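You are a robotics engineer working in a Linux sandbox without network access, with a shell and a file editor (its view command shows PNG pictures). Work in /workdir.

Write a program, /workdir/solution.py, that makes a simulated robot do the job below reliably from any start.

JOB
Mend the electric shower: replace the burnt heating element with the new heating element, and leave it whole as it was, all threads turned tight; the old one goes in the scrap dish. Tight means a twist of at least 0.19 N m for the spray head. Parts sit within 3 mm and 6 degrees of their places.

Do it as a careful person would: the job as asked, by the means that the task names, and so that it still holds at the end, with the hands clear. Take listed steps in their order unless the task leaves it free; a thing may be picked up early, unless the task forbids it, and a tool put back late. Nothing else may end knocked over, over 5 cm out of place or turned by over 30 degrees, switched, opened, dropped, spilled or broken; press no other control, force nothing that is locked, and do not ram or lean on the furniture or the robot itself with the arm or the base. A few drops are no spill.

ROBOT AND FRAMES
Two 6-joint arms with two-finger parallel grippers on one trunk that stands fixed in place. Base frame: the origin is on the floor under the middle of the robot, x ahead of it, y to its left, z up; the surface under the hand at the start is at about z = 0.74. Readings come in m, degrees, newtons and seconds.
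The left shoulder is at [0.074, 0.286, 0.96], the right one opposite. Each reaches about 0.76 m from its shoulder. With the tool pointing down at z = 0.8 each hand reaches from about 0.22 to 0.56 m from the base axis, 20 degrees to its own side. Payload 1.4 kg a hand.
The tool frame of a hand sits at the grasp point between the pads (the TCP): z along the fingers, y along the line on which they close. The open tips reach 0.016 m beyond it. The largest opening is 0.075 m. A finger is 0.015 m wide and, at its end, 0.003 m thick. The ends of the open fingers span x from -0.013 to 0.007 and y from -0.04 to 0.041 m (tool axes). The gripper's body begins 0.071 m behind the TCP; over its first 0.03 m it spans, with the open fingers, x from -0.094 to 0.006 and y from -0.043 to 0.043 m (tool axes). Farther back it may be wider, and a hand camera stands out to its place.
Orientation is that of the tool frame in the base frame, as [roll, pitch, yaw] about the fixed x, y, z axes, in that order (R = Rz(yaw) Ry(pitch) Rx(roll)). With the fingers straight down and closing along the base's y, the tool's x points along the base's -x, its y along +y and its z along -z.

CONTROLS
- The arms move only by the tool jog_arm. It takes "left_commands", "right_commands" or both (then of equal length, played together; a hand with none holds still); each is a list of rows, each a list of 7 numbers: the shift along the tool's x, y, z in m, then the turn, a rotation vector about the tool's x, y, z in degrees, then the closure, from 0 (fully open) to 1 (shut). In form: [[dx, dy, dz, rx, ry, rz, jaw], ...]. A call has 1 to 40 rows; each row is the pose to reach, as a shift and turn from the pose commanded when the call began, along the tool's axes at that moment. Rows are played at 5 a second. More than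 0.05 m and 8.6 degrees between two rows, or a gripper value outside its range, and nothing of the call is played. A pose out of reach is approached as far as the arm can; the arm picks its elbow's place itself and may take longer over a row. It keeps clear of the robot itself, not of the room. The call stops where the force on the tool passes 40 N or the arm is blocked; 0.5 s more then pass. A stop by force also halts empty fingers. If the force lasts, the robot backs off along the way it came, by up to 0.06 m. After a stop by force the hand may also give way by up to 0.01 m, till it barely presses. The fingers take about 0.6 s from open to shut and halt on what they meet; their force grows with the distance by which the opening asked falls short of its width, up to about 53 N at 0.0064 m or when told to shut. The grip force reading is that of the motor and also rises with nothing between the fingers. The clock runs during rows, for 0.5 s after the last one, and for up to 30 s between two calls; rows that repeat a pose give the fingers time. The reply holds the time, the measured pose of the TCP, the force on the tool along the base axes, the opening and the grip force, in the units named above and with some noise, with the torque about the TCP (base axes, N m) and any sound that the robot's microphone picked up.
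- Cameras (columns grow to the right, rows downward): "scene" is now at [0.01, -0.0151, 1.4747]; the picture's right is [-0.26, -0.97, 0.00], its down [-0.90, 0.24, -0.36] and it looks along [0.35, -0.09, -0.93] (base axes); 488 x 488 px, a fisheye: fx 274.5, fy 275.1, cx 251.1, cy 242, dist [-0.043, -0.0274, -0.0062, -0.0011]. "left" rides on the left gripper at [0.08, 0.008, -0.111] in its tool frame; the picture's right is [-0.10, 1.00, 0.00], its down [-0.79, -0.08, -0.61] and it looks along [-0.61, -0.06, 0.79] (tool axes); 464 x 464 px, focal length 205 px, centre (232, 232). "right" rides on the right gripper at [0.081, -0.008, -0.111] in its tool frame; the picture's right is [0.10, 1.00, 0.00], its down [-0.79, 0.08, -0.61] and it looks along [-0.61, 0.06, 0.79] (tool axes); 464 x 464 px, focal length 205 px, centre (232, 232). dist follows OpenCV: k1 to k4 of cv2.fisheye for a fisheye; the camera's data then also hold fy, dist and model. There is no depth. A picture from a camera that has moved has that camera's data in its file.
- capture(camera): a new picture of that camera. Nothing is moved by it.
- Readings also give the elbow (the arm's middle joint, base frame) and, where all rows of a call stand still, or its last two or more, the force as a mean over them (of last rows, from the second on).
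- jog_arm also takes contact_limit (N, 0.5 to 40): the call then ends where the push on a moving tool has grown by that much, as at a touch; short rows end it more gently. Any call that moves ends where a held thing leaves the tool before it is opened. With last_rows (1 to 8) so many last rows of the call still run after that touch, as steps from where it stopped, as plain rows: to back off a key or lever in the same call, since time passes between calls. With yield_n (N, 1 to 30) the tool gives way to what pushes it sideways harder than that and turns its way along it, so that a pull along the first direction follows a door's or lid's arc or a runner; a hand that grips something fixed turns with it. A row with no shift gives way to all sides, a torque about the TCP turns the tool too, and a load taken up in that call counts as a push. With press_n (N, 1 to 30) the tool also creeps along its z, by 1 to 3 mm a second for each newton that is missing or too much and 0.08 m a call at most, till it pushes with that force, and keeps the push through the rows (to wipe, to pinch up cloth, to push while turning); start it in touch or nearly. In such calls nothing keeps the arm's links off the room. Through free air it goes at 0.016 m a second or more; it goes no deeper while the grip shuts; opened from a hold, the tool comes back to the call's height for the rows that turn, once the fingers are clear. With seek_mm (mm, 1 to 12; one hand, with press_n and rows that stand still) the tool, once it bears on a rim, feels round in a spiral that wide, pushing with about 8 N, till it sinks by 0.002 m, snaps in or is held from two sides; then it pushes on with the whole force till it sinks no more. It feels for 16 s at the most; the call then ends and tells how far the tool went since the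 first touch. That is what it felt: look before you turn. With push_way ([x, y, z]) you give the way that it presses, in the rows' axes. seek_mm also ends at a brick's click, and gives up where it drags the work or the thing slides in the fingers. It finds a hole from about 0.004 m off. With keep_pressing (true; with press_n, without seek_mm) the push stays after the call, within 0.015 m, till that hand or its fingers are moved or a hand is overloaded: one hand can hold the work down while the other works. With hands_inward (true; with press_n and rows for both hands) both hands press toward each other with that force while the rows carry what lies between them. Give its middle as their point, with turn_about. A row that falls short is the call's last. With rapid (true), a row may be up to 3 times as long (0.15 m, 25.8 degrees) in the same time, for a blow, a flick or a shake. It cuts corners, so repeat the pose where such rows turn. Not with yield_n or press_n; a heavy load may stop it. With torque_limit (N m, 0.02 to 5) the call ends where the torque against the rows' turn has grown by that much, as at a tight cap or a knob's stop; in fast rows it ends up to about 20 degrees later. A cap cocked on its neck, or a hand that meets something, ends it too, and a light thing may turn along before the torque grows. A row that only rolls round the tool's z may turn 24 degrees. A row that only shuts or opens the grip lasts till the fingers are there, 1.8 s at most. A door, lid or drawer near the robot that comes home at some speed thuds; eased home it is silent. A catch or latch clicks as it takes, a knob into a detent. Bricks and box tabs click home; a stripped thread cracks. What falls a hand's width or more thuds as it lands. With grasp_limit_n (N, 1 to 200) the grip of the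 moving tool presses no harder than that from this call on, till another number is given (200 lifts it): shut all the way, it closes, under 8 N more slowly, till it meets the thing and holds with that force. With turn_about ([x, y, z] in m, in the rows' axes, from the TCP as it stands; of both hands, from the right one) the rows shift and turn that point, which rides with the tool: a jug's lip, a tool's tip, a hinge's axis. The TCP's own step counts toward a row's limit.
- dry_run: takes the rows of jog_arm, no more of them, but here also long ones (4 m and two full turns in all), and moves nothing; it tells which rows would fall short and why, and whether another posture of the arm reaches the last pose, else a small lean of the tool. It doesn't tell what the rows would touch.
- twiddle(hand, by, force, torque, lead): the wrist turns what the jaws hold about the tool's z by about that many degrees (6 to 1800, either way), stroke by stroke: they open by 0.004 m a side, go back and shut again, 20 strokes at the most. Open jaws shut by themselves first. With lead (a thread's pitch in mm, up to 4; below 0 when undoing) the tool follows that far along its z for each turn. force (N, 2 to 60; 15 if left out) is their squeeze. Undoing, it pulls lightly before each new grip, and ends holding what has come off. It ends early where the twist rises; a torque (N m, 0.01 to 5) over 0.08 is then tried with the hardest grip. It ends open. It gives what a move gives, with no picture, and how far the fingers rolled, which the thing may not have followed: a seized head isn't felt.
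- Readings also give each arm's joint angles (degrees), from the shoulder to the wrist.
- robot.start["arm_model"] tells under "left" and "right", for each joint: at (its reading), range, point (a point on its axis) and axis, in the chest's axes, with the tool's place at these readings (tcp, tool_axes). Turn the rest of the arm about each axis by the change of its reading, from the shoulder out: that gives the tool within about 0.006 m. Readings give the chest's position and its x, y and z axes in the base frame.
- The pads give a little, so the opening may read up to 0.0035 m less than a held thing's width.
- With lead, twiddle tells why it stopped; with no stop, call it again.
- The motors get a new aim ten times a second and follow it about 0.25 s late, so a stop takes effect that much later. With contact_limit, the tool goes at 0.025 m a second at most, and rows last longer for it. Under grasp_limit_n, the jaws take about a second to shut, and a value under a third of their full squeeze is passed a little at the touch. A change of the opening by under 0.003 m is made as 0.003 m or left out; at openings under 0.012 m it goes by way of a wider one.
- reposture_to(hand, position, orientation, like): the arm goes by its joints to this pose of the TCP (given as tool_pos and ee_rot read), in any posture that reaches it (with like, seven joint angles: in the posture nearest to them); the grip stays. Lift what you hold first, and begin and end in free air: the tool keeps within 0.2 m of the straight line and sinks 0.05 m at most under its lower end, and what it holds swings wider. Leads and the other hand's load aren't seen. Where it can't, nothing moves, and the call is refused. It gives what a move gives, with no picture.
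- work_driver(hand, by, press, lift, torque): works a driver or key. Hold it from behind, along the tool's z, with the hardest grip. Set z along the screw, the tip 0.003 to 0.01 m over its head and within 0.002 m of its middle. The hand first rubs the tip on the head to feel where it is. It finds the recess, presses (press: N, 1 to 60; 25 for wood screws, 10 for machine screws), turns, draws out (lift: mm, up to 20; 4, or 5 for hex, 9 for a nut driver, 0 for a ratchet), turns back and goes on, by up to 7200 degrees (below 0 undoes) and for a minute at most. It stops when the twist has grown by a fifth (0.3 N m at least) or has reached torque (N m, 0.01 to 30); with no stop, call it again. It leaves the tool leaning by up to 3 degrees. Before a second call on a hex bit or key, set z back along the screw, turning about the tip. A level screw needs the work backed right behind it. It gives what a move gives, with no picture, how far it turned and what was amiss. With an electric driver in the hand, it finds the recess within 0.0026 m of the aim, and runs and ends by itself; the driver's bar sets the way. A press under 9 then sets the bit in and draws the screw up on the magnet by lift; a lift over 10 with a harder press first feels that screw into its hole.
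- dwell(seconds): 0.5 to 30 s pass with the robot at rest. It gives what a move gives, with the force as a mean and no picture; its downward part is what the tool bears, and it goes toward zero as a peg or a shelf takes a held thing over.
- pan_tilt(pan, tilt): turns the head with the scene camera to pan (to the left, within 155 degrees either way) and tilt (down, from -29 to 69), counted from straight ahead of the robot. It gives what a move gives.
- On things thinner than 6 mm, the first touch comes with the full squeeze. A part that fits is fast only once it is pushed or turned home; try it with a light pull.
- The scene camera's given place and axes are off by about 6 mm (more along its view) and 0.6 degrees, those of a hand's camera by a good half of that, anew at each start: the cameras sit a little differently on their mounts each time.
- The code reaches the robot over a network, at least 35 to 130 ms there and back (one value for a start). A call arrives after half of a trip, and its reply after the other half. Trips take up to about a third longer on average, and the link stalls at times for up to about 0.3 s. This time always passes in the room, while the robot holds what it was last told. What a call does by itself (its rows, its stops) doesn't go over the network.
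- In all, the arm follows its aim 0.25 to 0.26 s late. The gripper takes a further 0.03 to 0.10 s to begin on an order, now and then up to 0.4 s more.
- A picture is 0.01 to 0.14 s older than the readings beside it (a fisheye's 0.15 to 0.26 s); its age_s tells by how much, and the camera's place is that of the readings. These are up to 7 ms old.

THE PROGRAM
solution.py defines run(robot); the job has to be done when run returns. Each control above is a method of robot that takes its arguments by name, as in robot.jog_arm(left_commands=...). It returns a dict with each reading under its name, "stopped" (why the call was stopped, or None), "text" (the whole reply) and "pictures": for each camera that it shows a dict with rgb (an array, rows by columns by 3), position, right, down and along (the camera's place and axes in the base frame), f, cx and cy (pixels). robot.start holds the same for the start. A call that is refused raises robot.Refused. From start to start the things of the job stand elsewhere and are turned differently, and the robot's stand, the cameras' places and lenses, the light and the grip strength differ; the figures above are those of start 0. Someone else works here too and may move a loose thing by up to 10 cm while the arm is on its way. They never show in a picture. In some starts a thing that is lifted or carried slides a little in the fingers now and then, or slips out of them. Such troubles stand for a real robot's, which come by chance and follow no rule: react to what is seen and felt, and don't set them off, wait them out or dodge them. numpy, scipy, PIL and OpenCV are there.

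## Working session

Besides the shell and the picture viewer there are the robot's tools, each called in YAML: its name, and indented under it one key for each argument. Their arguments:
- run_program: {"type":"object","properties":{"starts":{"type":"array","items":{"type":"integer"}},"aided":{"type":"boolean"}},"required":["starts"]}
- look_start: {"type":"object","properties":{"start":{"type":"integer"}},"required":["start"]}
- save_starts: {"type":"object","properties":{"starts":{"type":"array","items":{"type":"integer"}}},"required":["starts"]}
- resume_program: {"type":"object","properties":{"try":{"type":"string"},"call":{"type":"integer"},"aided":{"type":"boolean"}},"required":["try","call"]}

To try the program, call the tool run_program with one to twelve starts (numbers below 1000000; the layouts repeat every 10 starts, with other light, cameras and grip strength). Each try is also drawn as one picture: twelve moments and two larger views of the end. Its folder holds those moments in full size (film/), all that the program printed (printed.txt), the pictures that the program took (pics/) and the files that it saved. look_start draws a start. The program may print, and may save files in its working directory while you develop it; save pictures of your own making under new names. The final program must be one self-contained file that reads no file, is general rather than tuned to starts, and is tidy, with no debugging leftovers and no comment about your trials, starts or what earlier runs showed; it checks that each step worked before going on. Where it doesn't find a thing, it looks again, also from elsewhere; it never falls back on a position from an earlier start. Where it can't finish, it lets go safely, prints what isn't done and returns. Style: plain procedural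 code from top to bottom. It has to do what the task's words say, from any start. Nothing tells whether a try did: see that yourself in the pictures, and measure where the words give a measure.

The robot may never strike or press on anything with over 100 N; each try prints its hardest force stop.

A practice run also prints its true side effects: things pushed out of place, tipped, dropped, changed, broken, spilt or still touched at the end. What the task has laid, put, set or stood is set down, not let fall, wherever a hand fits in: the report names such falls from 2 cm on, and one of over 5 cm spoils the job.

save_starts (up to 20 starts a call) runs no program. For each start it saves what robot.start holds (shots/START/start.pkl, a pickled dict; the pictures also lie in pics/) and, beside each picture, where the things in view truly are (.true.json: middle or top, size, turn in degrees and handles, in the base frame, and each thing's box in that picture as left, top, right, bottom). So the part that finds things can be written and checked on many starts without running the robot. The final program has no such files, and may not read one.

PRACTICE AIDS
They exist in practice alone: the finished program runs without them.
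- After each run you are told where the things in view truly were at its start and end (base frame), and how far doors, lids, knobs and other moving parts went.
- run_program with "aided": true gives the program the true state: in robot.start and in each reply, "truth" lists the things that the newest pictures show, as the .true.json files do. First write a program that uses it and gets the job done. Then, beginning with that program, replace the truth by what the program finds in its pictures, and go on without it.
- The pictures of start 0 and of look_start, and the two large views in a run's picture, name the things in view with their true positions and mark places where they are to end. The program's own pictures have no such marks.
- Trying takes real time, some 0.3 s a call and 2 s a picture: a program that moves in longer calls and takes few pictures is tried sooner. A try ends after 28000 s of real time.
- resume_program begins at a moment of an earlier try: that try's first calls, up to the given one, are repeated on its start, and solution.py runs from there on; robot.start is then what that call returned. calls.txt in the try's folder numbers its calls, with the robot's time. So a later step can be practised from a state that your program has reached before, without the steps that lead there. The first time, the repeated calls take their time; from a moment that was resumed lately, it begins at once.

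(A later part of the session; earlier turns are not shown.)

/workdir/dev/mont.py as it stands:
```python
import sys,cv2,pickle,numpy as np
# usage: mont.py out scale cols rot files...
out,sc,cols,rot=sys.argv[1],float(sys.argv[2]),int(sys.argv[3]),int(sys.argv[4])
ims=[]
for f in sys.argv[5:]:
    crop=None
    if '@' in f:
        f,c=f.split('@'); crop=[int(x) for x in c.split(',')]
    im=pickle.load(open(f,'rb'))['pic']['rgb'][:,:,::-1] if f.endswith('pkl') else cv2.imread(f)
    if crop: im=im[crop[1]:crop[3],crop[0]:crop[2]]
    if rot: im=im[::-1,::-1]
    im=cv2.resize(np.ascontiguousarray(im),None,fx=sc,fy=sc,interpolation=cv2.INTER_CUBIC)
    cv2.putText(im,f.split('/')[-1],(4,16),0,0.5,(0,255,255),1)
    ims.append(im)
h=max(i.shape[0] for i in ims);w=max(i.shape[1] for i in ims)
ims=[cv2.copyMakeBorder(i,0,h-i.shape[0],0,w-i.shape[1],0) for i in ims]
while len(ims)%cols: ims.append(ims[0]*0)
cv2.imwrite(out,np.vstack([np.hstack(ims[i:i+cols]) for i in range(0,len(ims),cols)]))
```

```bash
cd /workdir; python3 dev/mont.py tmp/m.png 4 3 1 runs/011_start5/b3.pkl@150,70,300,230 runs/012_start5/s1.pkl@155,120,315,280 runs/012_start5/s4.pkl@130,100,290,260 runs/003_start0/c2.pkl@165,140,305,260 runs/007_start5/r4.pkl@160,90,320,240 runs/004_start5/a3.pkl@150,100,310,260
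```

```text
(no output)
```

View /workdir/tmp/m.png

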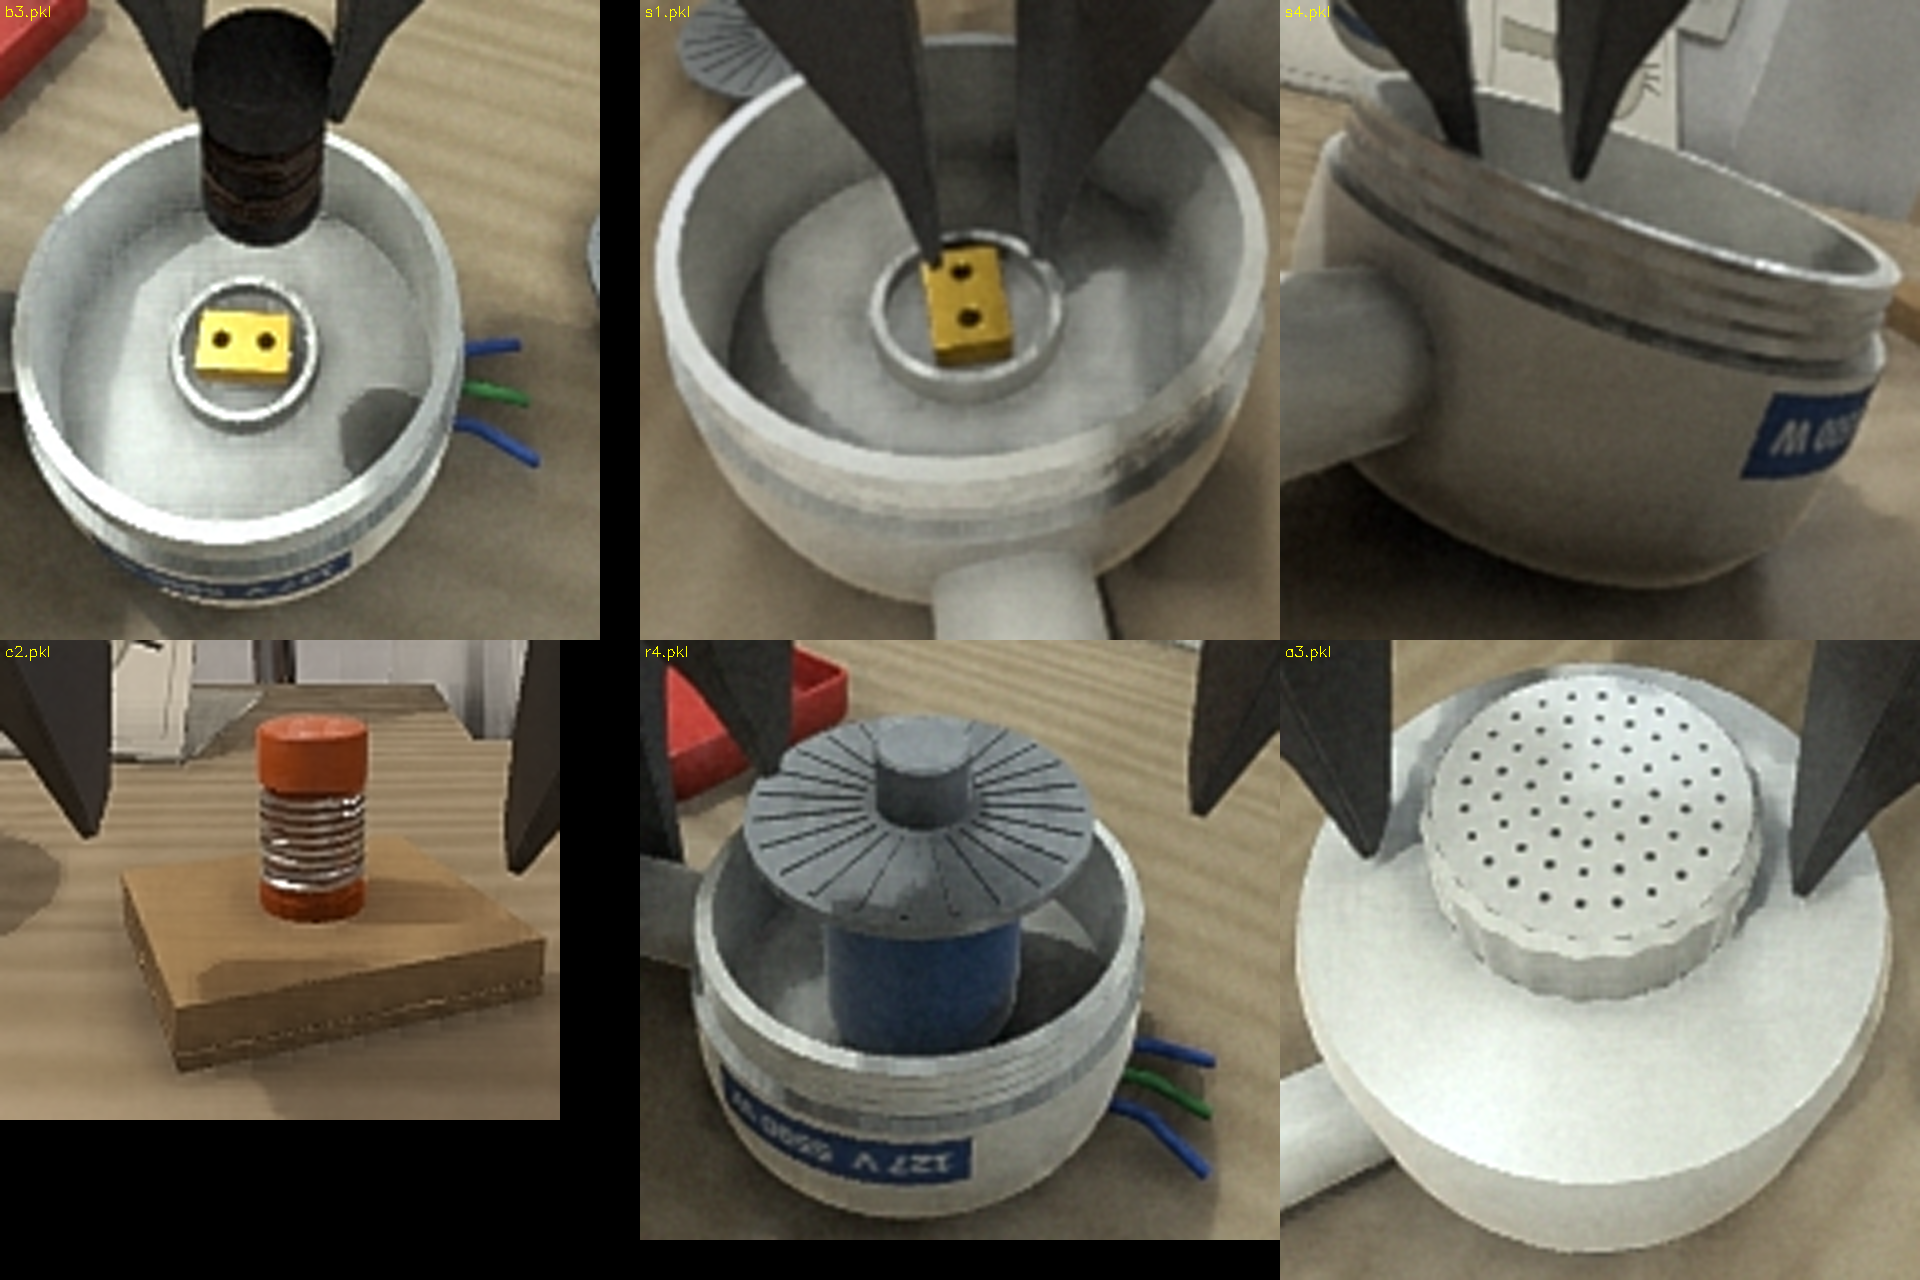

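```bash
cd /workdir; python3 dev/mont.py tmp/m.png 1.4 3 1 runs/012_start5/g{0,1,2}.pkl runs/012_start5/{p0,p2,q1}.pkl; python3 dev/mont.py tmp/m2.png 3 2 1 runs/008_start5/a4.pkl@70,180,390,400 runs/008_start5/a3.pkl@70,180,390,400 runs/003_start0/c1.pkl@70,180,390,400 runs/012_start5/s0.pkl@70,180,390,400
```

```text
(no output)
```

View /workdir/tmp/m.png

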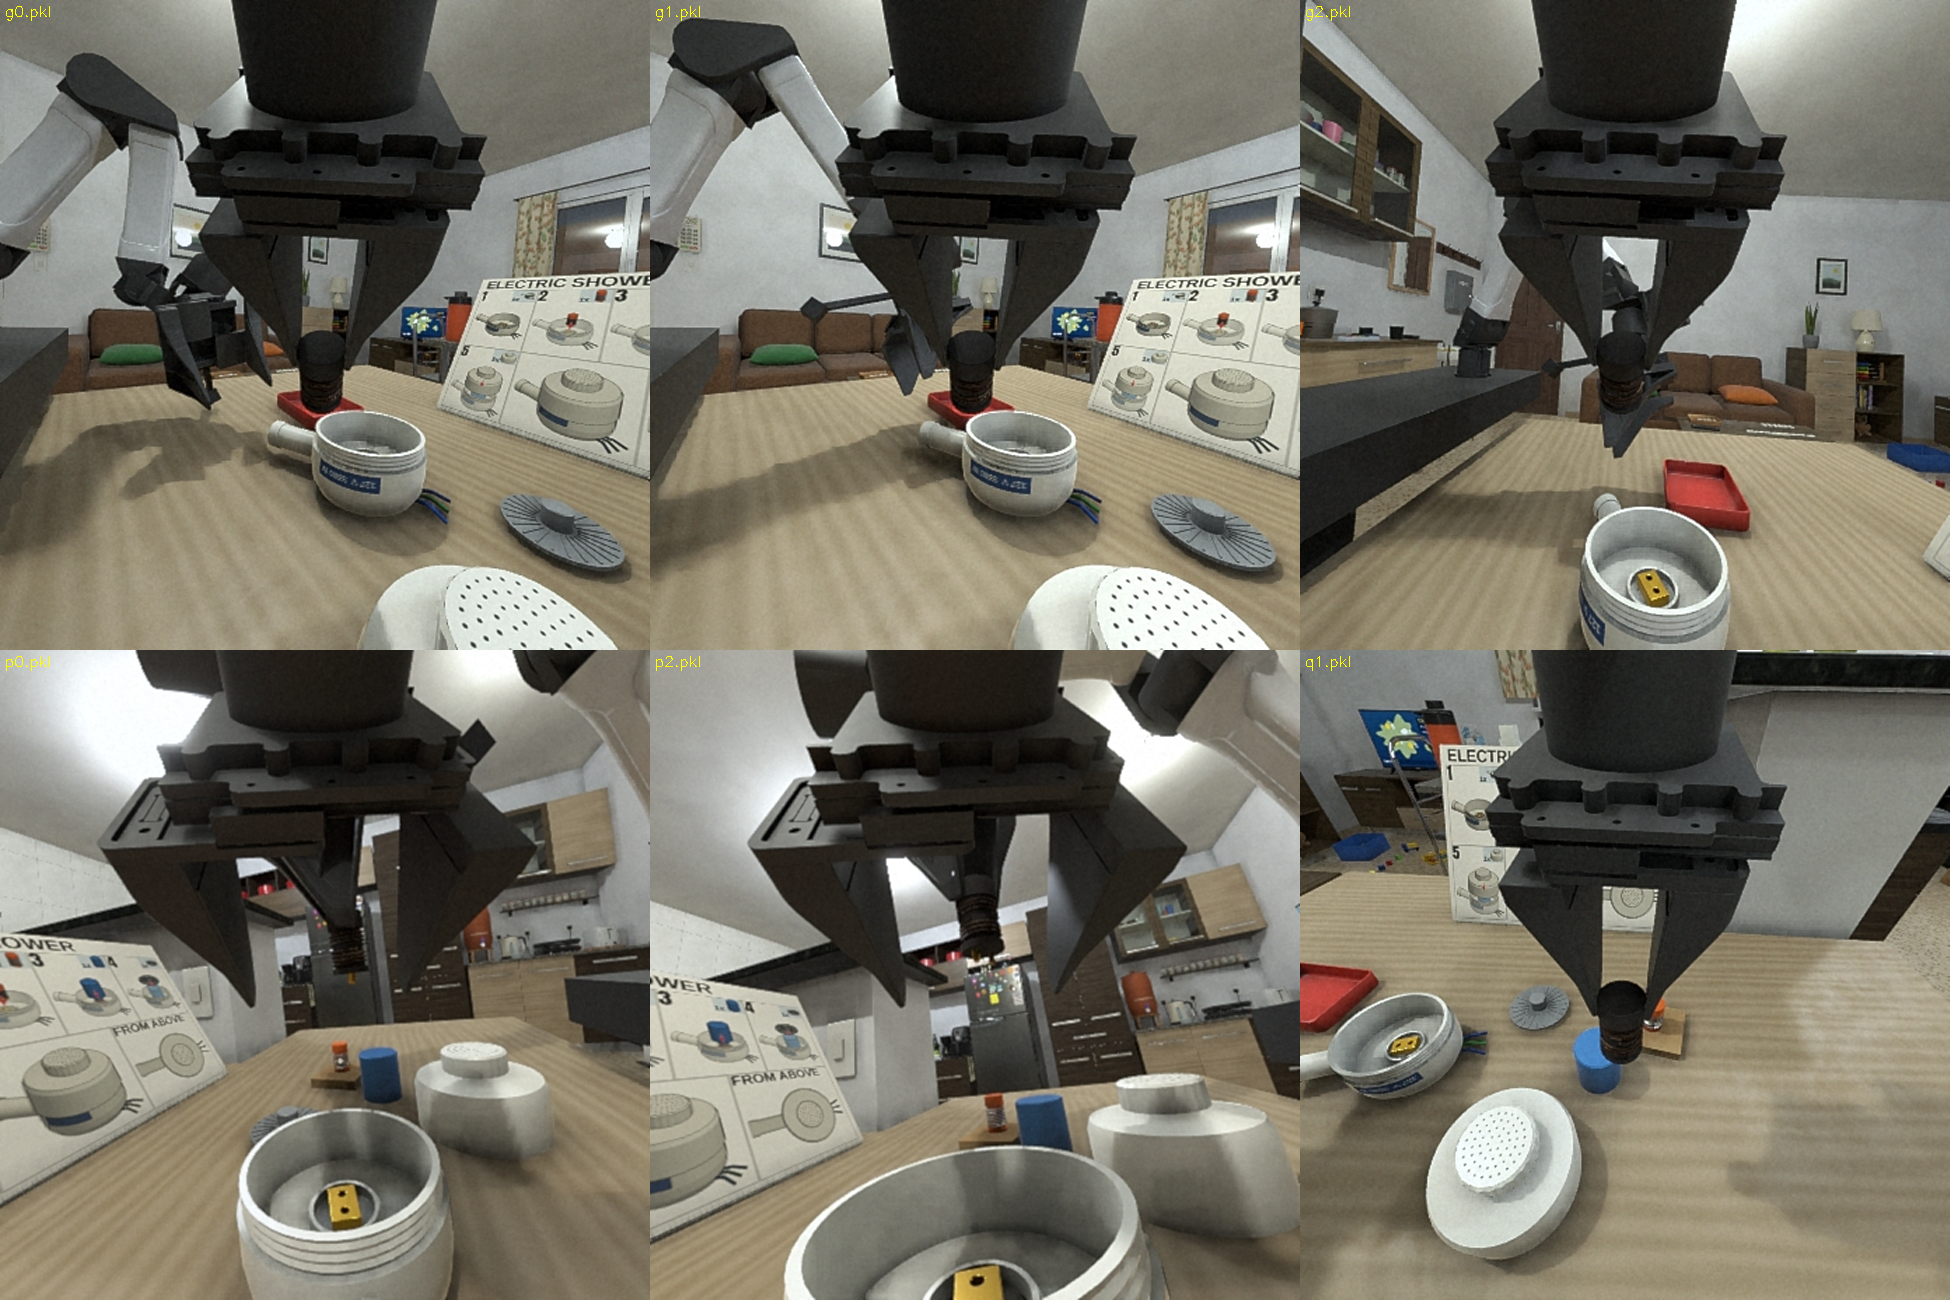

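View /workdir/tmp/m2.png

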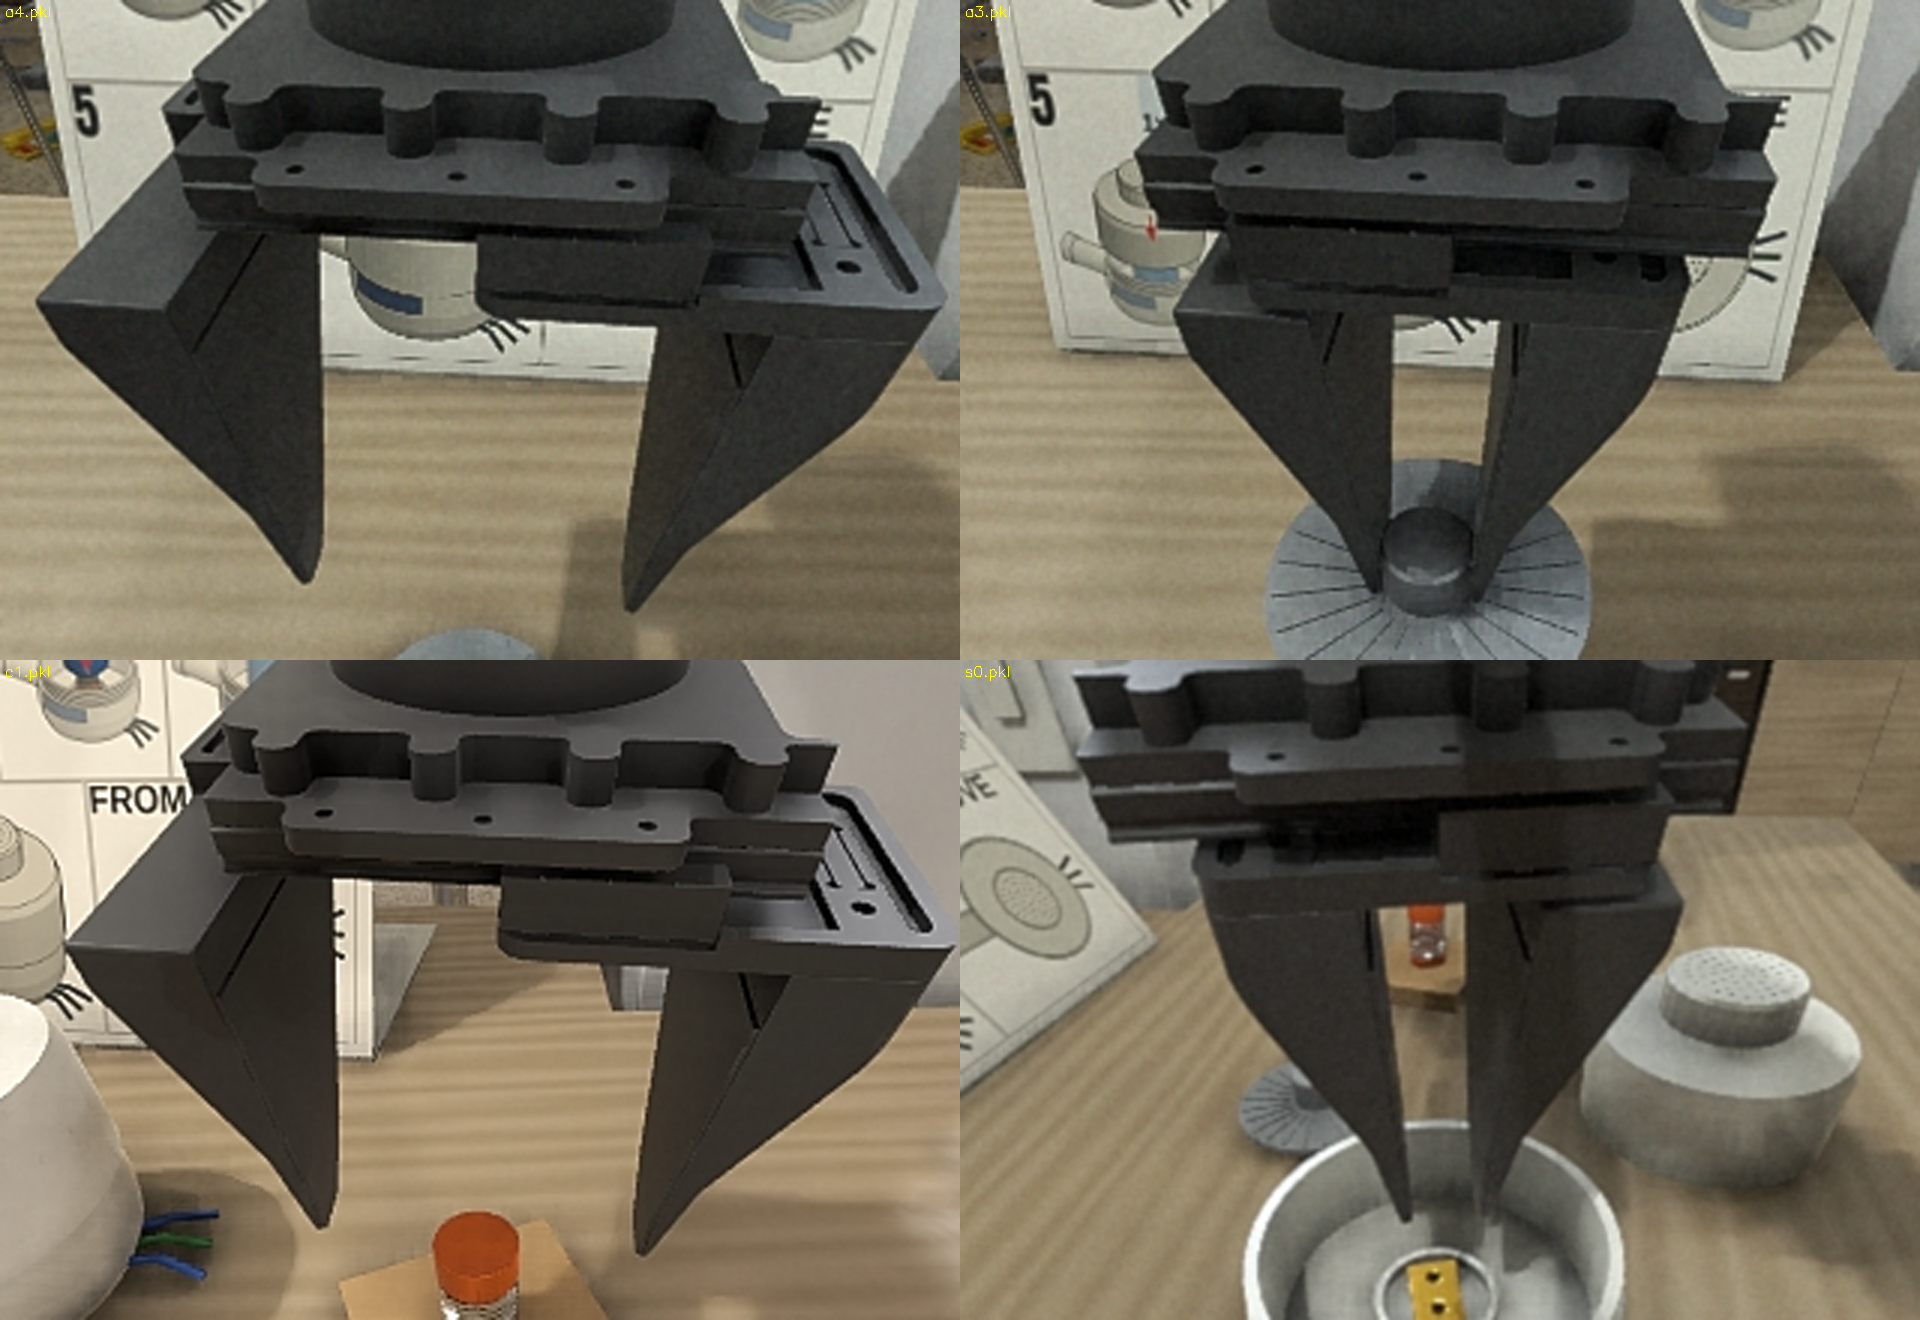

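```bash
cd /workdir; python3 - <<'E'
import pickle,numpy as np
from scipy.spatial.transform import Rotation as Rot
np.set_printoptions(precision=4,suppress=True,linewidth=200)
for s in range(0,20,2):
    d=pickle.load(open(f'shots/{s}/start.pkl','rb'))
    for h in ('left','right'):
        p=d['pictures'][h]; R=Rot.from_euler('xyz',d[h+'_ee_rot'],degrees=True).as_matrix(); t=np.array(d[h+'_tool_pos'])
        C=np.array([p['right'],p['down'],p['along']]).T
        print(s,h,R.T@(np.array(p['position'])-t),np.degrees(Rot.from_matrix(R.T@C).as_rotvec()),p['f'],p['cx'],p['cy'],d[h+'_width'])
    print('   chest',d['chest position'],d['chest axes'][0], d['head pan, tilt'])
print({k:v for k,v in p.items() if k!='rgb'})
print({k:v for k,v in d['pictures']['scene'].items() if k!='rgb'})
print(d.keys())
a=[pickle.load(open(f'shots/{s}/start.pkl','rb'))['arm_model']['right'] for s in (0,7)]
print(a[1])
E
python3 dev/mont.py tmp/m.png 0.8 5 1 $(for s in 0 1 2 3 4 5 6 7 8 9 10 11 12 13 14 15 16 17 18 19; do echo shots/$s/pics/000_right.png; done)
```

```text
0 left [ 0.0795  0.0066 -0.1121] [-28.556  -31.3383  91.7739] 205.1 232.0 232.0 0.075
0 right [ 0.0811 -0.0092 -0.1118] [-30.6445 -27.801   81.1151] 205.1 232.0 232.0 0.075
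   chest [0.0001, 0.0001, 0.96] [1.0, -0.0004, 0.0] [-15.0, 68.8]
2 left [ 0.0798  0.0065 -0.1119] [-28.5347 -31.3809  91.7711] 205.1 232.0 232.0 0.0749
2 right [ 0.0806 -0.0092 -0.1117] [-30.589  -27.7244  81.1007] 205.1 232.0 232.0 0.0749
   chest [-0.0, 0.0, 0.9599] [1.0, -0.0004, 0.0] [-26.3, 33.8]
4 left [ 0.0794  0.0068 -0.1119] [-28.503  -31.3792  91.6453] 205.1 232.0 232.0 0.075
4 right [ 0.0808 -0.0092 -0.1117] [-30.5973 -27.7392  80.9346] 205.1 232.0 232.0 0.075
   chest [0.0002, -0.0, 0.9599] [1.0, -0.0004, 0.0] [-25.0, 38.4]
6 left [ 0.0795  0.0066 -0.112 ] [-28.4711 -31.4184  91.8072] 205.1 232.0 232.0 0.075
6 right [ 0.0807 -0.0094 -0.1118] [-30.4982 -27.6962  81.1001] 205.1 232.0 232.0 0.075
   chest [0.0001, 0.0, 0.9598] [1.0, -0.0004, 0.0] [-10.1, 50.3]
8 left [ 0.0792  0.0067 -0.1119] [-28.4027 -31.365   91.7906] 205.1 232.0 232.0 0.075
8 right [ 0.0803 -0.009  -0.1116] [-30.4668 -27.7227  81.0839] 205.1 232.0 232.0 0.075
   chest [-0.0, 0.0001, 0.9599] [1.0, -0.0004, 0.0] [32.4, 46.8]
10 left [ 0.0793  0.0067 -0.112 ] [-28.4379 -31.3354  91.8275] 205.1 232.0 232.0 0.0751
10 right [ 0.0811 -0.0094 -0.1114] [-30.581  -27.7041  81.1411] 205.1 232.0 232.0 0.0751
   chest [0.0001, 0.0002, 0.9599] [1.0, -0.0004, 0.0] [17.5, 33.5]
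12 left [ 0.0797  0.0066 -0.1118] [-28.4856 -31.3781  91.8023] 205.1 232.0 232.0 0.0751
12 right [ 0.081  -0.0092 -0.1117] [-30.5755 -27.8044  81.0828] 205.1 232.0 232.0 0.0751
   chest [0.0001, -0.0001, 0.9599] [1.0, -0.0004, 0.0] [-22.1, 53.2]
14 left [ 0.0796  0.0071 -0.1122] [-28.4428 -31.4084  91.6397] 205.1 232.0 232.0 0.075
14 right [ 0.0806 -0.0094 -0.1117] [-30.5776 -27.7414  80.9085] 205.1 232.0 232.0 0.075
   chest [-0.0001, 0.0, 0.9599] [1.0, -0.0004, 0.0] [-22.3, 68.8]
16 left [ 0.0795  0.0069 -0.1121] [-28.3537 -31.3751  91.7163] 205.1 232.0 232.0 0.0749
16 right [ 0.0805 -0.0089 -0.1119] [-30.4295 -27.7255  81.0805] 205.1 232.0 232.0 0.0749
   chest [-0.0, 0.0002, 0.9599] [1.0, 0.0, 0.0] [-8.8, 59.9]
18 left [ 0.0793  0.0069 -0.1119] [-28.4443 -31.4372  91.7686] 205.1 232.0 232.0 0.075
18 right [ 0.0807 -0.0094 -0.1119] [-30.5718 -27.7222  81.0597] 205.1 232.0 232.0 0.075
   chest [-0.0001, -0.0001, 0.9599] [1.0, -0.0004, 0.0] [20.2, 60.4]
{'position': array([ 0.221 , -0.1538,  1.0822]), 'right': array([-0.0947,  0.9955,  0.0099]), 'down': array([0.785 , 0.0685, 0.6158]), 'along': array([ 0.6122,  0.066 , -0.7879]), 'f': 205.1, 'cx': 232.0, 'cy': 232.0, 'age_s': 0.023}
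{'position': array([0.0189, 0.0238, 1.484 ]), 'right': array([ 0.3442, -0.9389,  0.    ]), 'down': array([-0.8164, -0.2993, -0.4939]), 'along': array([ 0.4638,  0.17  , -0.8695]), 'f': 274.5, 'cx': 251.1, 'cy': 242.0, 'fy': 275.1, 'dist': array([-0.043 , -0.0274, -0.0062, -0.0011]), 'model': 'fisheye', 'age_s': 0.227}
dict_keys(['stopped', 'text', 'time', 'left_tool_pos', 'left_ee_rot', 'left_wrist_force', 'left_torque', 'left_width', 'left_gripper_force', 'left_joint angles', 'left_elbow', 'right_tool_pos', 'right_ee_rot', 'right_wrist_force', 'right_torque', 'right_width', 'right_gripper_force', 'right_joint angles', 'right_elbow', 'chest position', 'chest axes', 'head pan, tilt', 'pictures', 'arm_model'])
{'at': [12.81, 8.88, 0.0, 97.1, 73.77, 89.51, 12.92], 'range': [[-148.0, 173.0], [-88.0, 118.0], [0.0, 0.0], [2.0, 175.0], [-88.0, 88.0], [2.0, 178.0], [-118.0, 118.0]], 'point': [[0.06, -0.3, -0.0409], [0.0795, -0.2955, 0.0], [0.0795, -0.2955, 0.0], [0.1192, -0.2865, 0.2608], [0.365, -0.2306, 0.2511], [0.4039, -0.2218, 0.1772], [0.3654, -0.2303, 0.1418]], 'axis': [[0.0, 0.0, 1.0], [-0.2216, 0.9751, 0.0], [0.0, 0.0, 0.0], [-0.2216, 0.9751, 0.0], [-0.2216, 0.9751, 0.0], [-0.9751, -0.2216, -0.0044], [0.0024, 0.0094, -1.0]], 'slides': [False, False, False, False, False, False, False], 'tcp': [0.3218, -0.229, 0.0107], 'tool_axes': [[-1.0, 0.0019, -0.0024], [0.0019, 1.0, 0.0094], [0.0024, 0.0094, -1.0]]}
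```

View /workdir/tmp/m.png

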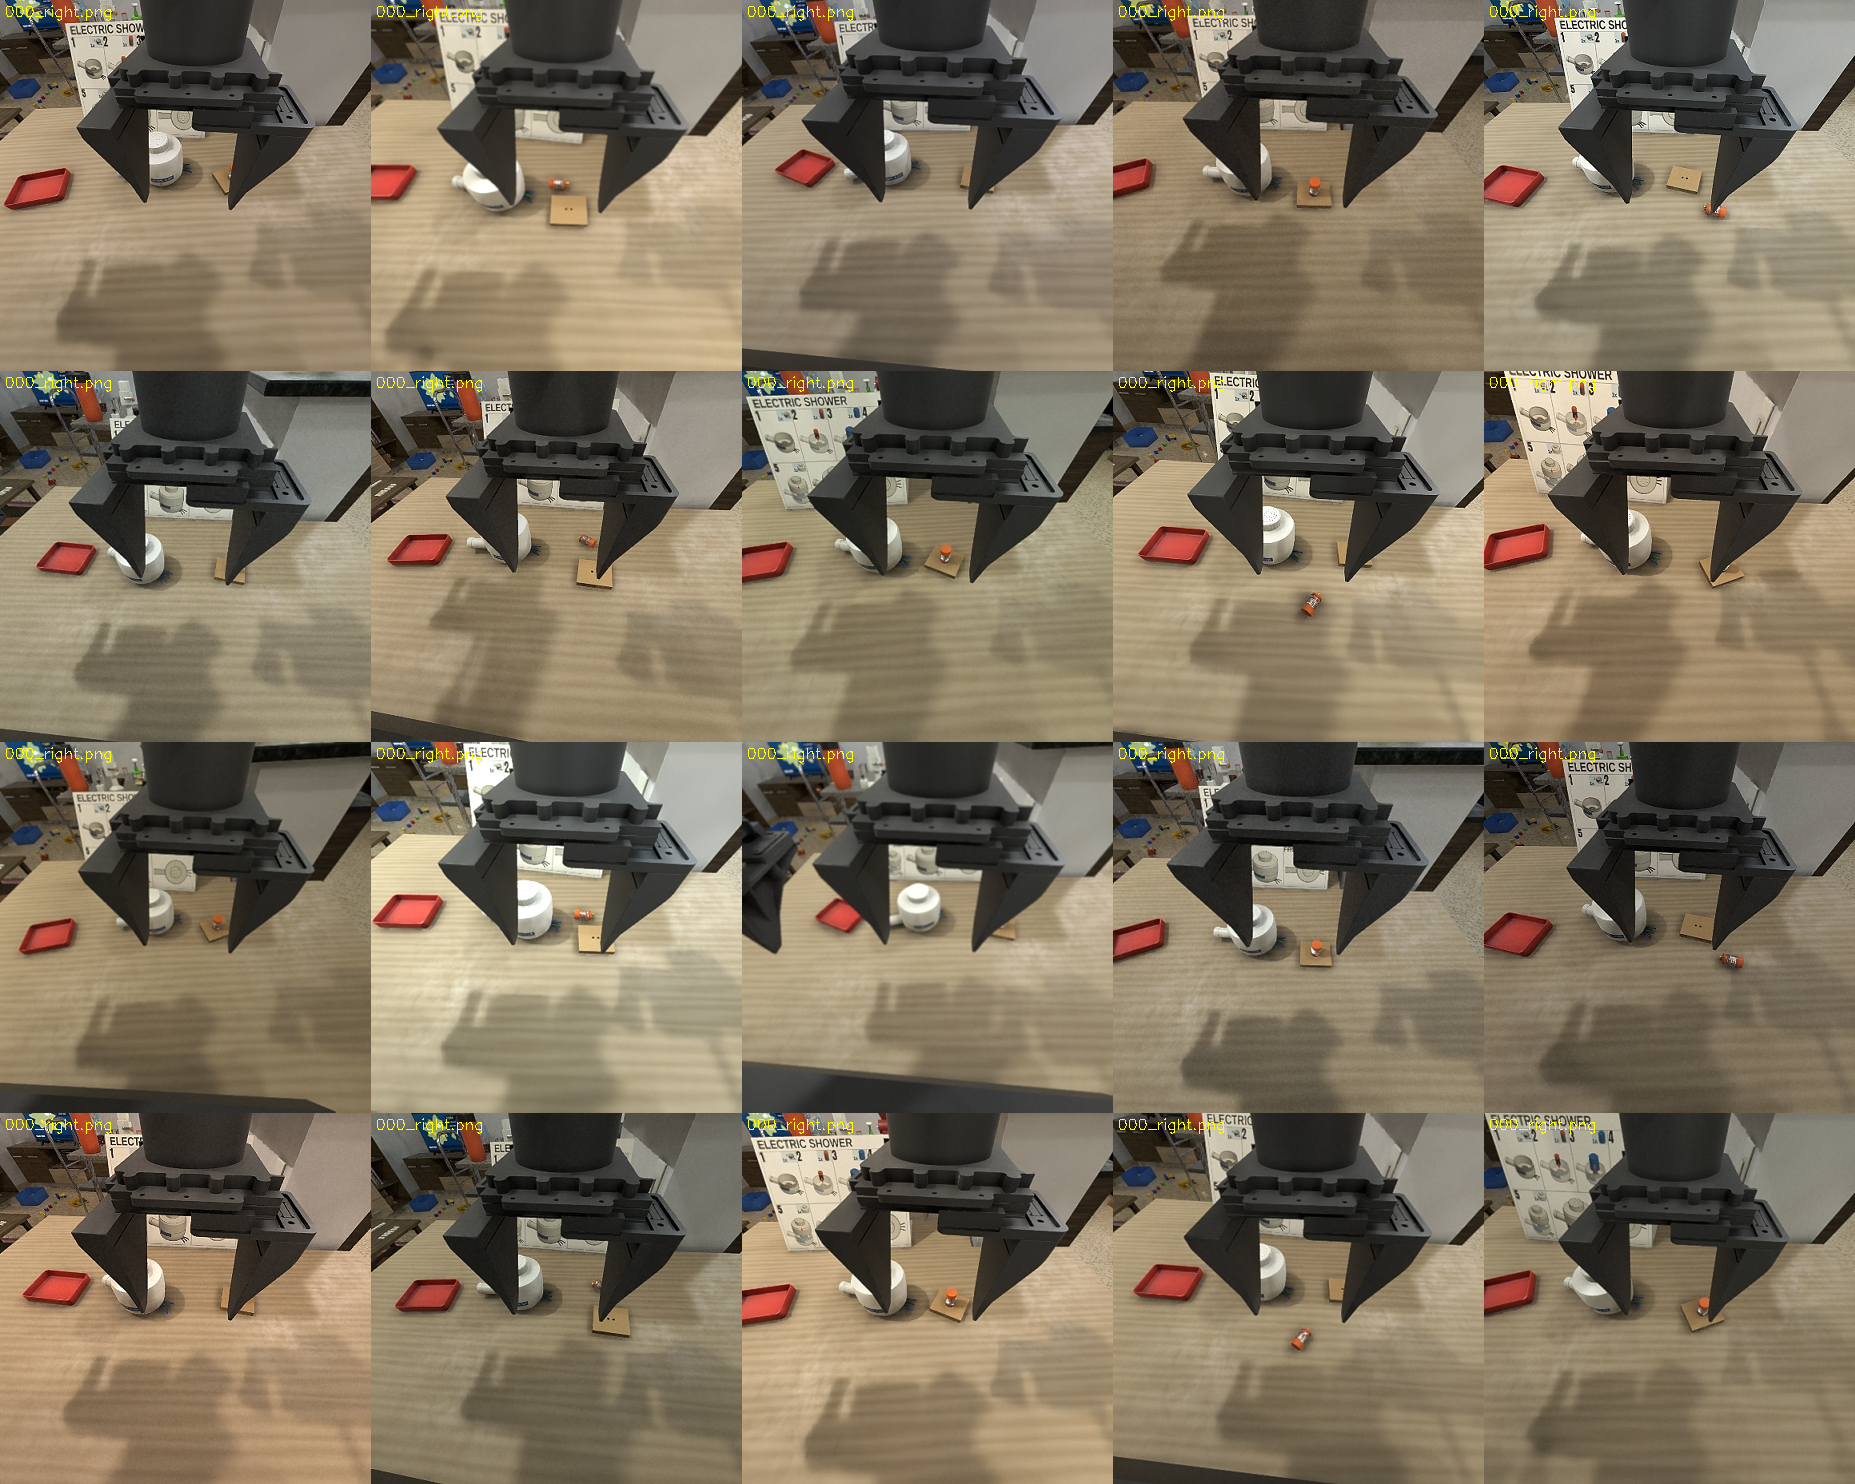

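```bash
cd /workdir/dev; cat > vis0.py <<'E'
import numpy as np, cv2, pickle
from scipy.spatial.transform import Rotation as Rot
np.set_printoptions(precision=4, suppress=True, linewidth=200)
def load(f):
    d = pickle.load(open(f, 'rb')); return d
def cam_of(pic):
    R = np.array([pic['right'], pic['down'], pic['along']], float).T
    u, _, vt = np.linalg.svd(R)
    return dict(p=np.array(pic['position'], float), R=u @ vt, f=pic['f'], c=np.array([pic['cx'], pic['cy']]) - 0.5, img=cv2.GaussianBlur(pic['rgb'].astype(np.float32), (0, 0), 0.6))
def project(cam, P):
    X = (P - cam['p']) @ cam['R']
    return X[..., :2] / np.maximum(X[..., 2:], 1e-3) * cam['f'] + cam['c']
def sample(img, uv):
    flat = uv.reshape(-1, 2).astype(np.float32); n = len(flat)
    pad = np.zeros((-n % 1024, 2), np.float32)
    out = cv2.remap(img, np.vstack([flat, pad]).reshape(-1, 1024, 2), None, cv2.INTER_LINEAR, borderMode=cv2.BORDER_REPLICATE)
    return out.reshape((-1,) + img.shape[2:])[:n].reshape(uv.shape[:-1] + img.shape[2:])
def solid(polys):
    m = np.zeros((640, 320), np.uint8)
    for p in polys: cv2.fillPoly(m, [np.round((np.array(p) + [0, 10]) * 4).astype(np.int32)], 1)
    return cv2.erode(m, np.ones((5, 5), np.uint8), borderType=cv2.BORDER_REPLICATE)
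def hidden(sol, P, eye):
    d = eye - P; d /= np.linalg.norm(d, axis=1, keepdims=True)
    Q = P[:, None] + d[:, None] * (np.r_[1:12:1, 12:130:2] / 1000)[:, None]
    r = np.clip(np.hypot(Q[..., 0], Q[..., 1]) * 4000, 0, 319).astype(int); z = np.clip(Q[..., 2] * 4000 + 40, 0, 639).astype(int)
    return sol[z, r].any(axis=1)
def outline(m, eye, step=3.0, ids=False):
    P, T, I = [], [], []
    for k, (r, z) in enumerate(m['circles']):
        a = np.linspace(0, 2 * np.pi, m['n'][k] if 'n' in m else int(2 * np.pi * r / step) + 1, endpoint=False)
        P.append(np.c_[r * np.cos(a), r * np.sin(a), z + 0 * a]); T.append(np.c_[-np.sin(a), np.cos(a), 0 * a]); I += [k] * len(a)
    er, ez, ea = np.hypot(eye[0], eye[1]) * 1000, eye[2] * 1000, np.arctan2(eye[1], eye[0])
    for k, ((r0, z0), (r1, z1)) in enumerate(m['sides']):
        c = (r0 + (r1 - r0) / (z1 - z0) * (ez - z0)) / er
        if abs(c) >= 0.98 and not ids: continue
        for a in (ea + np.arccos(np.clip(c, -1, 1)), ea - np.arccos(np.clip(c, -1, 1))):
            n = m['ns'][k] if 'ns' in m else int(np.hypot(r1 - r0, z1 - z0) / step) + 1
            s = (np.arange(n) + 0.5) / n; r = r0 + s * (r1 - r0)
            P.append(np.c_[r * np.cos(a), r * np.sin(a), z0 + s * (z1 - z0)]); T.append(np.tile([(r1 - r0) * np.cos(a), (r1 - r0) * np.sin(a), z1 - z0], (n, 1))); I += [100 + k if abs(c) < 0.98 else -1] * n
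    P = np.vstack(P) / 1000; T = np.vstack(T); T = T / np.linalg.norm(T, axis=1, keepdims=True)
    if ids: return P, T, np.array(I)
    ok = ~hidden(m['solid'], P, eye)
    return P[ok], T[ok]
def normals(cam, P, T):
    uv = project(cam, P); t = project(cam, P + T * 1e-4) - uv
    t /= np.linalg.norm(t, axis=1, keepdims=True) + 1e-12
    return uv, np.c_[-t[:, 1], t[:, 0]]
def find_edges(cam, uv, n, sigma):
    s = np.arange(-np.ceil(2.2 * sigma) - 1.5, np.ceil(2.2 * sigma) + 1.6, 0.5)
    t = np.c_[n[:, 1], -n[:, 0]]
    line = uv[:, None] + s[:, None] * n[:, None]
    v = (sample(cam['img'], line) + sample(cam['img'], line + t[:, None]) + sample(cam['img'], line - t[:, None])) / 3
    d = v[:, 2:] - v[:, :-2]; s = s[1:-1]
    lum = d.mean(axis=2, keepdims=True)
    g = np.sqrt(lum[..., 0] ** 2 + 4 * ((d - lum) ** 2).mean(axis=2)) / (v.mean(axis=(1, 2))[:, None] + 40)
    a, b, c = g[:, :-2], g[:, 1:-1], g[:, 2:]
    at = s[1:-1] + 0.25 * (a - c) / np.minimum(a - 2 * b + c, -1e-9)
    w = np.where((b > a) & (b >= c), b ** 2 / (b ** 2 + 0.04 ** 2), 0) * np.exp(-0.5 * np.minimum(np.abs(at) / sigma, 20) ** 2)
    k = w.argmax(axis=1); i = np.arange(len(uv))
    return np.clip(at[i, k], -50, 50), w[i, k]
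def fit(cam, m, p, R, sig=(6, 4, 3, 2, 1.5, 1, 1), sp=(0.02, 0.02, 0.01), sa=5.0):
    p0, R0 = p.copy(), R.copy()
    for s in sig:
        P, T = outline(m, R.T @ (cam['p'] - p)); Pw = P @ R.T + p
        uv, n = normals(cam, Pw, T @ R.T)
        off, w = find_edges(cam, uv, n, s)
        w = w * ((uv > 3) & (uv < 460)).all(axis=1)
        if 'mask' in cam: w = w * (sample(cam['mask'], uv) < 0.5)
        X = (Pw - cam['p']) @ cam['R']
        G = (np.c_[n, -(n * X[:, :2]).sum(axis=1) / X[:, 2]] * cam['f'] / X[:, 2:]) @ cam['R'].T
        J = np.c_[G, np.cross(Pw - p, G)]
        prior = np.r_[1 / np.array(sp), np.ones(3) / np.radians(sa)] ** 2
        e = np.r_[p0 - p, Rot.from_matrix(R0 @ R.T).as_rotvec()]
        x = np.zeros(6)
        for _ in range(3):
            ww = w / (1 + ((off - J @ x) / (0.6 * s)) ** 2) / (1.2 * s) ** 2
            x = np.linalg.solve(J.T * ww @ J + np.diag(prior), J.T @ (ww * off) + prior * e)
        p = p + x[:3]; R = Rot.from_rotvec(x[3:]).as_matrix() @ R
    return p, R, w.mean()
def draw(pic, cam, items, box=None, sc=5):
    pts = []
    for m, p, R in items:
        P, T = outline(m, R.T @ (cam['p'] - p)); pts.append(project(cam, P @ R.T + p))
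    uv = np.vstack(pts)
    if box is None:
        c = (uv.min(0) + uv.max(0)) / 2; h = (uv.max(0) - uv.min(0)).max() / 2 + 8
        sc = 300 / h; box = c - h
    M = np.array([[sc, 0, -box[0] * sc], [0, sc, -box[1] * sc]])
    im = cv2.warpAffine(np.ascontiguousarray(pic['rgb'][:, :, ::-1]), M, (600, 600), flags=cv2.INTER_CUBIC)
    for u in (uv - box[:2]) * sc: cv2.circle(im, tuple(int(round(x * 8)) for x in u), 10, (255, 0, 255), -1, cv2.LINE_AA, 3)
    return np.ascontiguousarray(im[::-1, ::-1])
def sheet(ims, cols, out):
    ims = list(ims)
    while len(ims) % cols: ims.append(ims[0] * 0)
    cv2.imwrite(out, np.vstack([np.hstack(ims[i:i + cols]) for i in range(0, len(ims), cols)]))
def true_of(d, name):
    for t in d['truth']:
        if t['name'] == name and 'centre' in t:
            p = np.array(t['centre'], float); p[2] = t['foot_top_z'][0]
            if name == 'electric shower':
                p[:2] += 0.018 * np.array([np.cos(np.radians(t['yaw'])), np.sin(np.radians(t['yaw']))]); p[2] = 0.74
            return p
E
cat > m1.py <<'E'
from vis0 import *
def body(v):
    ro, ri, zs, rb, zb, zf, r1, r2, zr = v
    return dict(circles=[(ro, 60), (ri, 60), (56, zs), (rb, zb), (ri, zf), (r1, zr), (r2, zr)], sides=[((rb, zb), (56, zs))],
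                solid=solid([[(0, 0), (48, 0), (rb, zb), (56, zs), (ro, zs), (ro, 60), (ri, 60), (ri, zf), (0, zf)], [(r1, zf), (r1, zr), (r2, zr), (r2, zf)]]))
def head(v):
    rs, zs, rk, zk, zt = v
    return dict(circles=[(58, 0), (rs, zs), (rk, zk), (rk, zt)], sides=[((58, 0), (rs, zs)), ((rk, zk), (rk, zt))],
                solid=solid([[(0, 0), (58, 0), (rs, zs), (rk, zk), (rk, zt), (0, 72)]]))
if __name__ == '__main__':
    ims = []
    for f in ['011_start5/b3', '012_start5/s0', '012_start5/s1', '012_start5/s4', '012_start5/g0', '012_start5/p0']:
        d = load(f'../runs/{f}.pkl'); cam = cam_of(d['pic']); m = body([52.5, 47, 46, 55, 10, 25, 18, 20, 30])
        p0 = true_of(d, 'electric shower'); p, R, q = fit(cam, m, p0, np.eye(3))
        print(f, (p - p0) * 1000, np.degrees(Rot.from_matrix(R).as_rotvec()), q)
        ims.append(draw(d['pic'], cam, [(m, p, R)]))
    for f in ['004_start5/a3', '003_start0/c0', '012_start5/s1']:
        d = load(f'../runs/{f}.pkl'); cam = cam_of(d['pic']); m = head([54, 42, 29, 54, 70])
        p0 = true_of(d, 'spray head'); p, R, q = fit(cam, m, p0, np.eye(3))
        print(f, (p - p0) * 1000, np.degrees(Rot.from_matrix(R).as_rotvec()), q)
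        ims.append(draw(d['pic'], cam, [(m, p, R)]))
    sheet(ims, 3, '../tmp/m.png')
E
python3 m1.py
```

```text
011_start5/b3 [-0.7136 -1.2942  0.2863] [-0.6514  0.1125 -0.0002] 0.5434620308711416
012_start5/s0 [ 3.1677 -0.4833 -2.5901] [ 2.6343 -4.9799 -0.0001] 0.2720352726272494
012_start5/s1 [ 3.4027 -1.4966 -1.7602] [ 0.5276 -2.3918 -0.0027] 0.22317545606197106
012_start5/s4 [ 0.7523  2.112  -0.3376] [ 0.7507  0.7544 -0.0007] 0.3712556044339927
012_start5/g0 [ 0.3029  1.8005 -2.5046] [0.3358 0.5131 0.0003] 0.7266912874157785
012_start5/p0 [ 0.3391 -4.7443 -2.144 ] [ 0.205  -0.7722 -0.0001] 0.17118696528812738
004_start5/a3 [-3.2843  2.3848  3.8477] [-0.5845 -0.2919 -0.0001] 0.5967717952741753
003_start0/c0 [-1.2814  1.0468  3.6134] [ 0.5139  4.8773 -0.0064] 0.47628184121463085
012_start5/s1 [  0.9023 -10.5905   1.7985] [-2.2771 -1.0721  0.0002] 0.271098173921286
```

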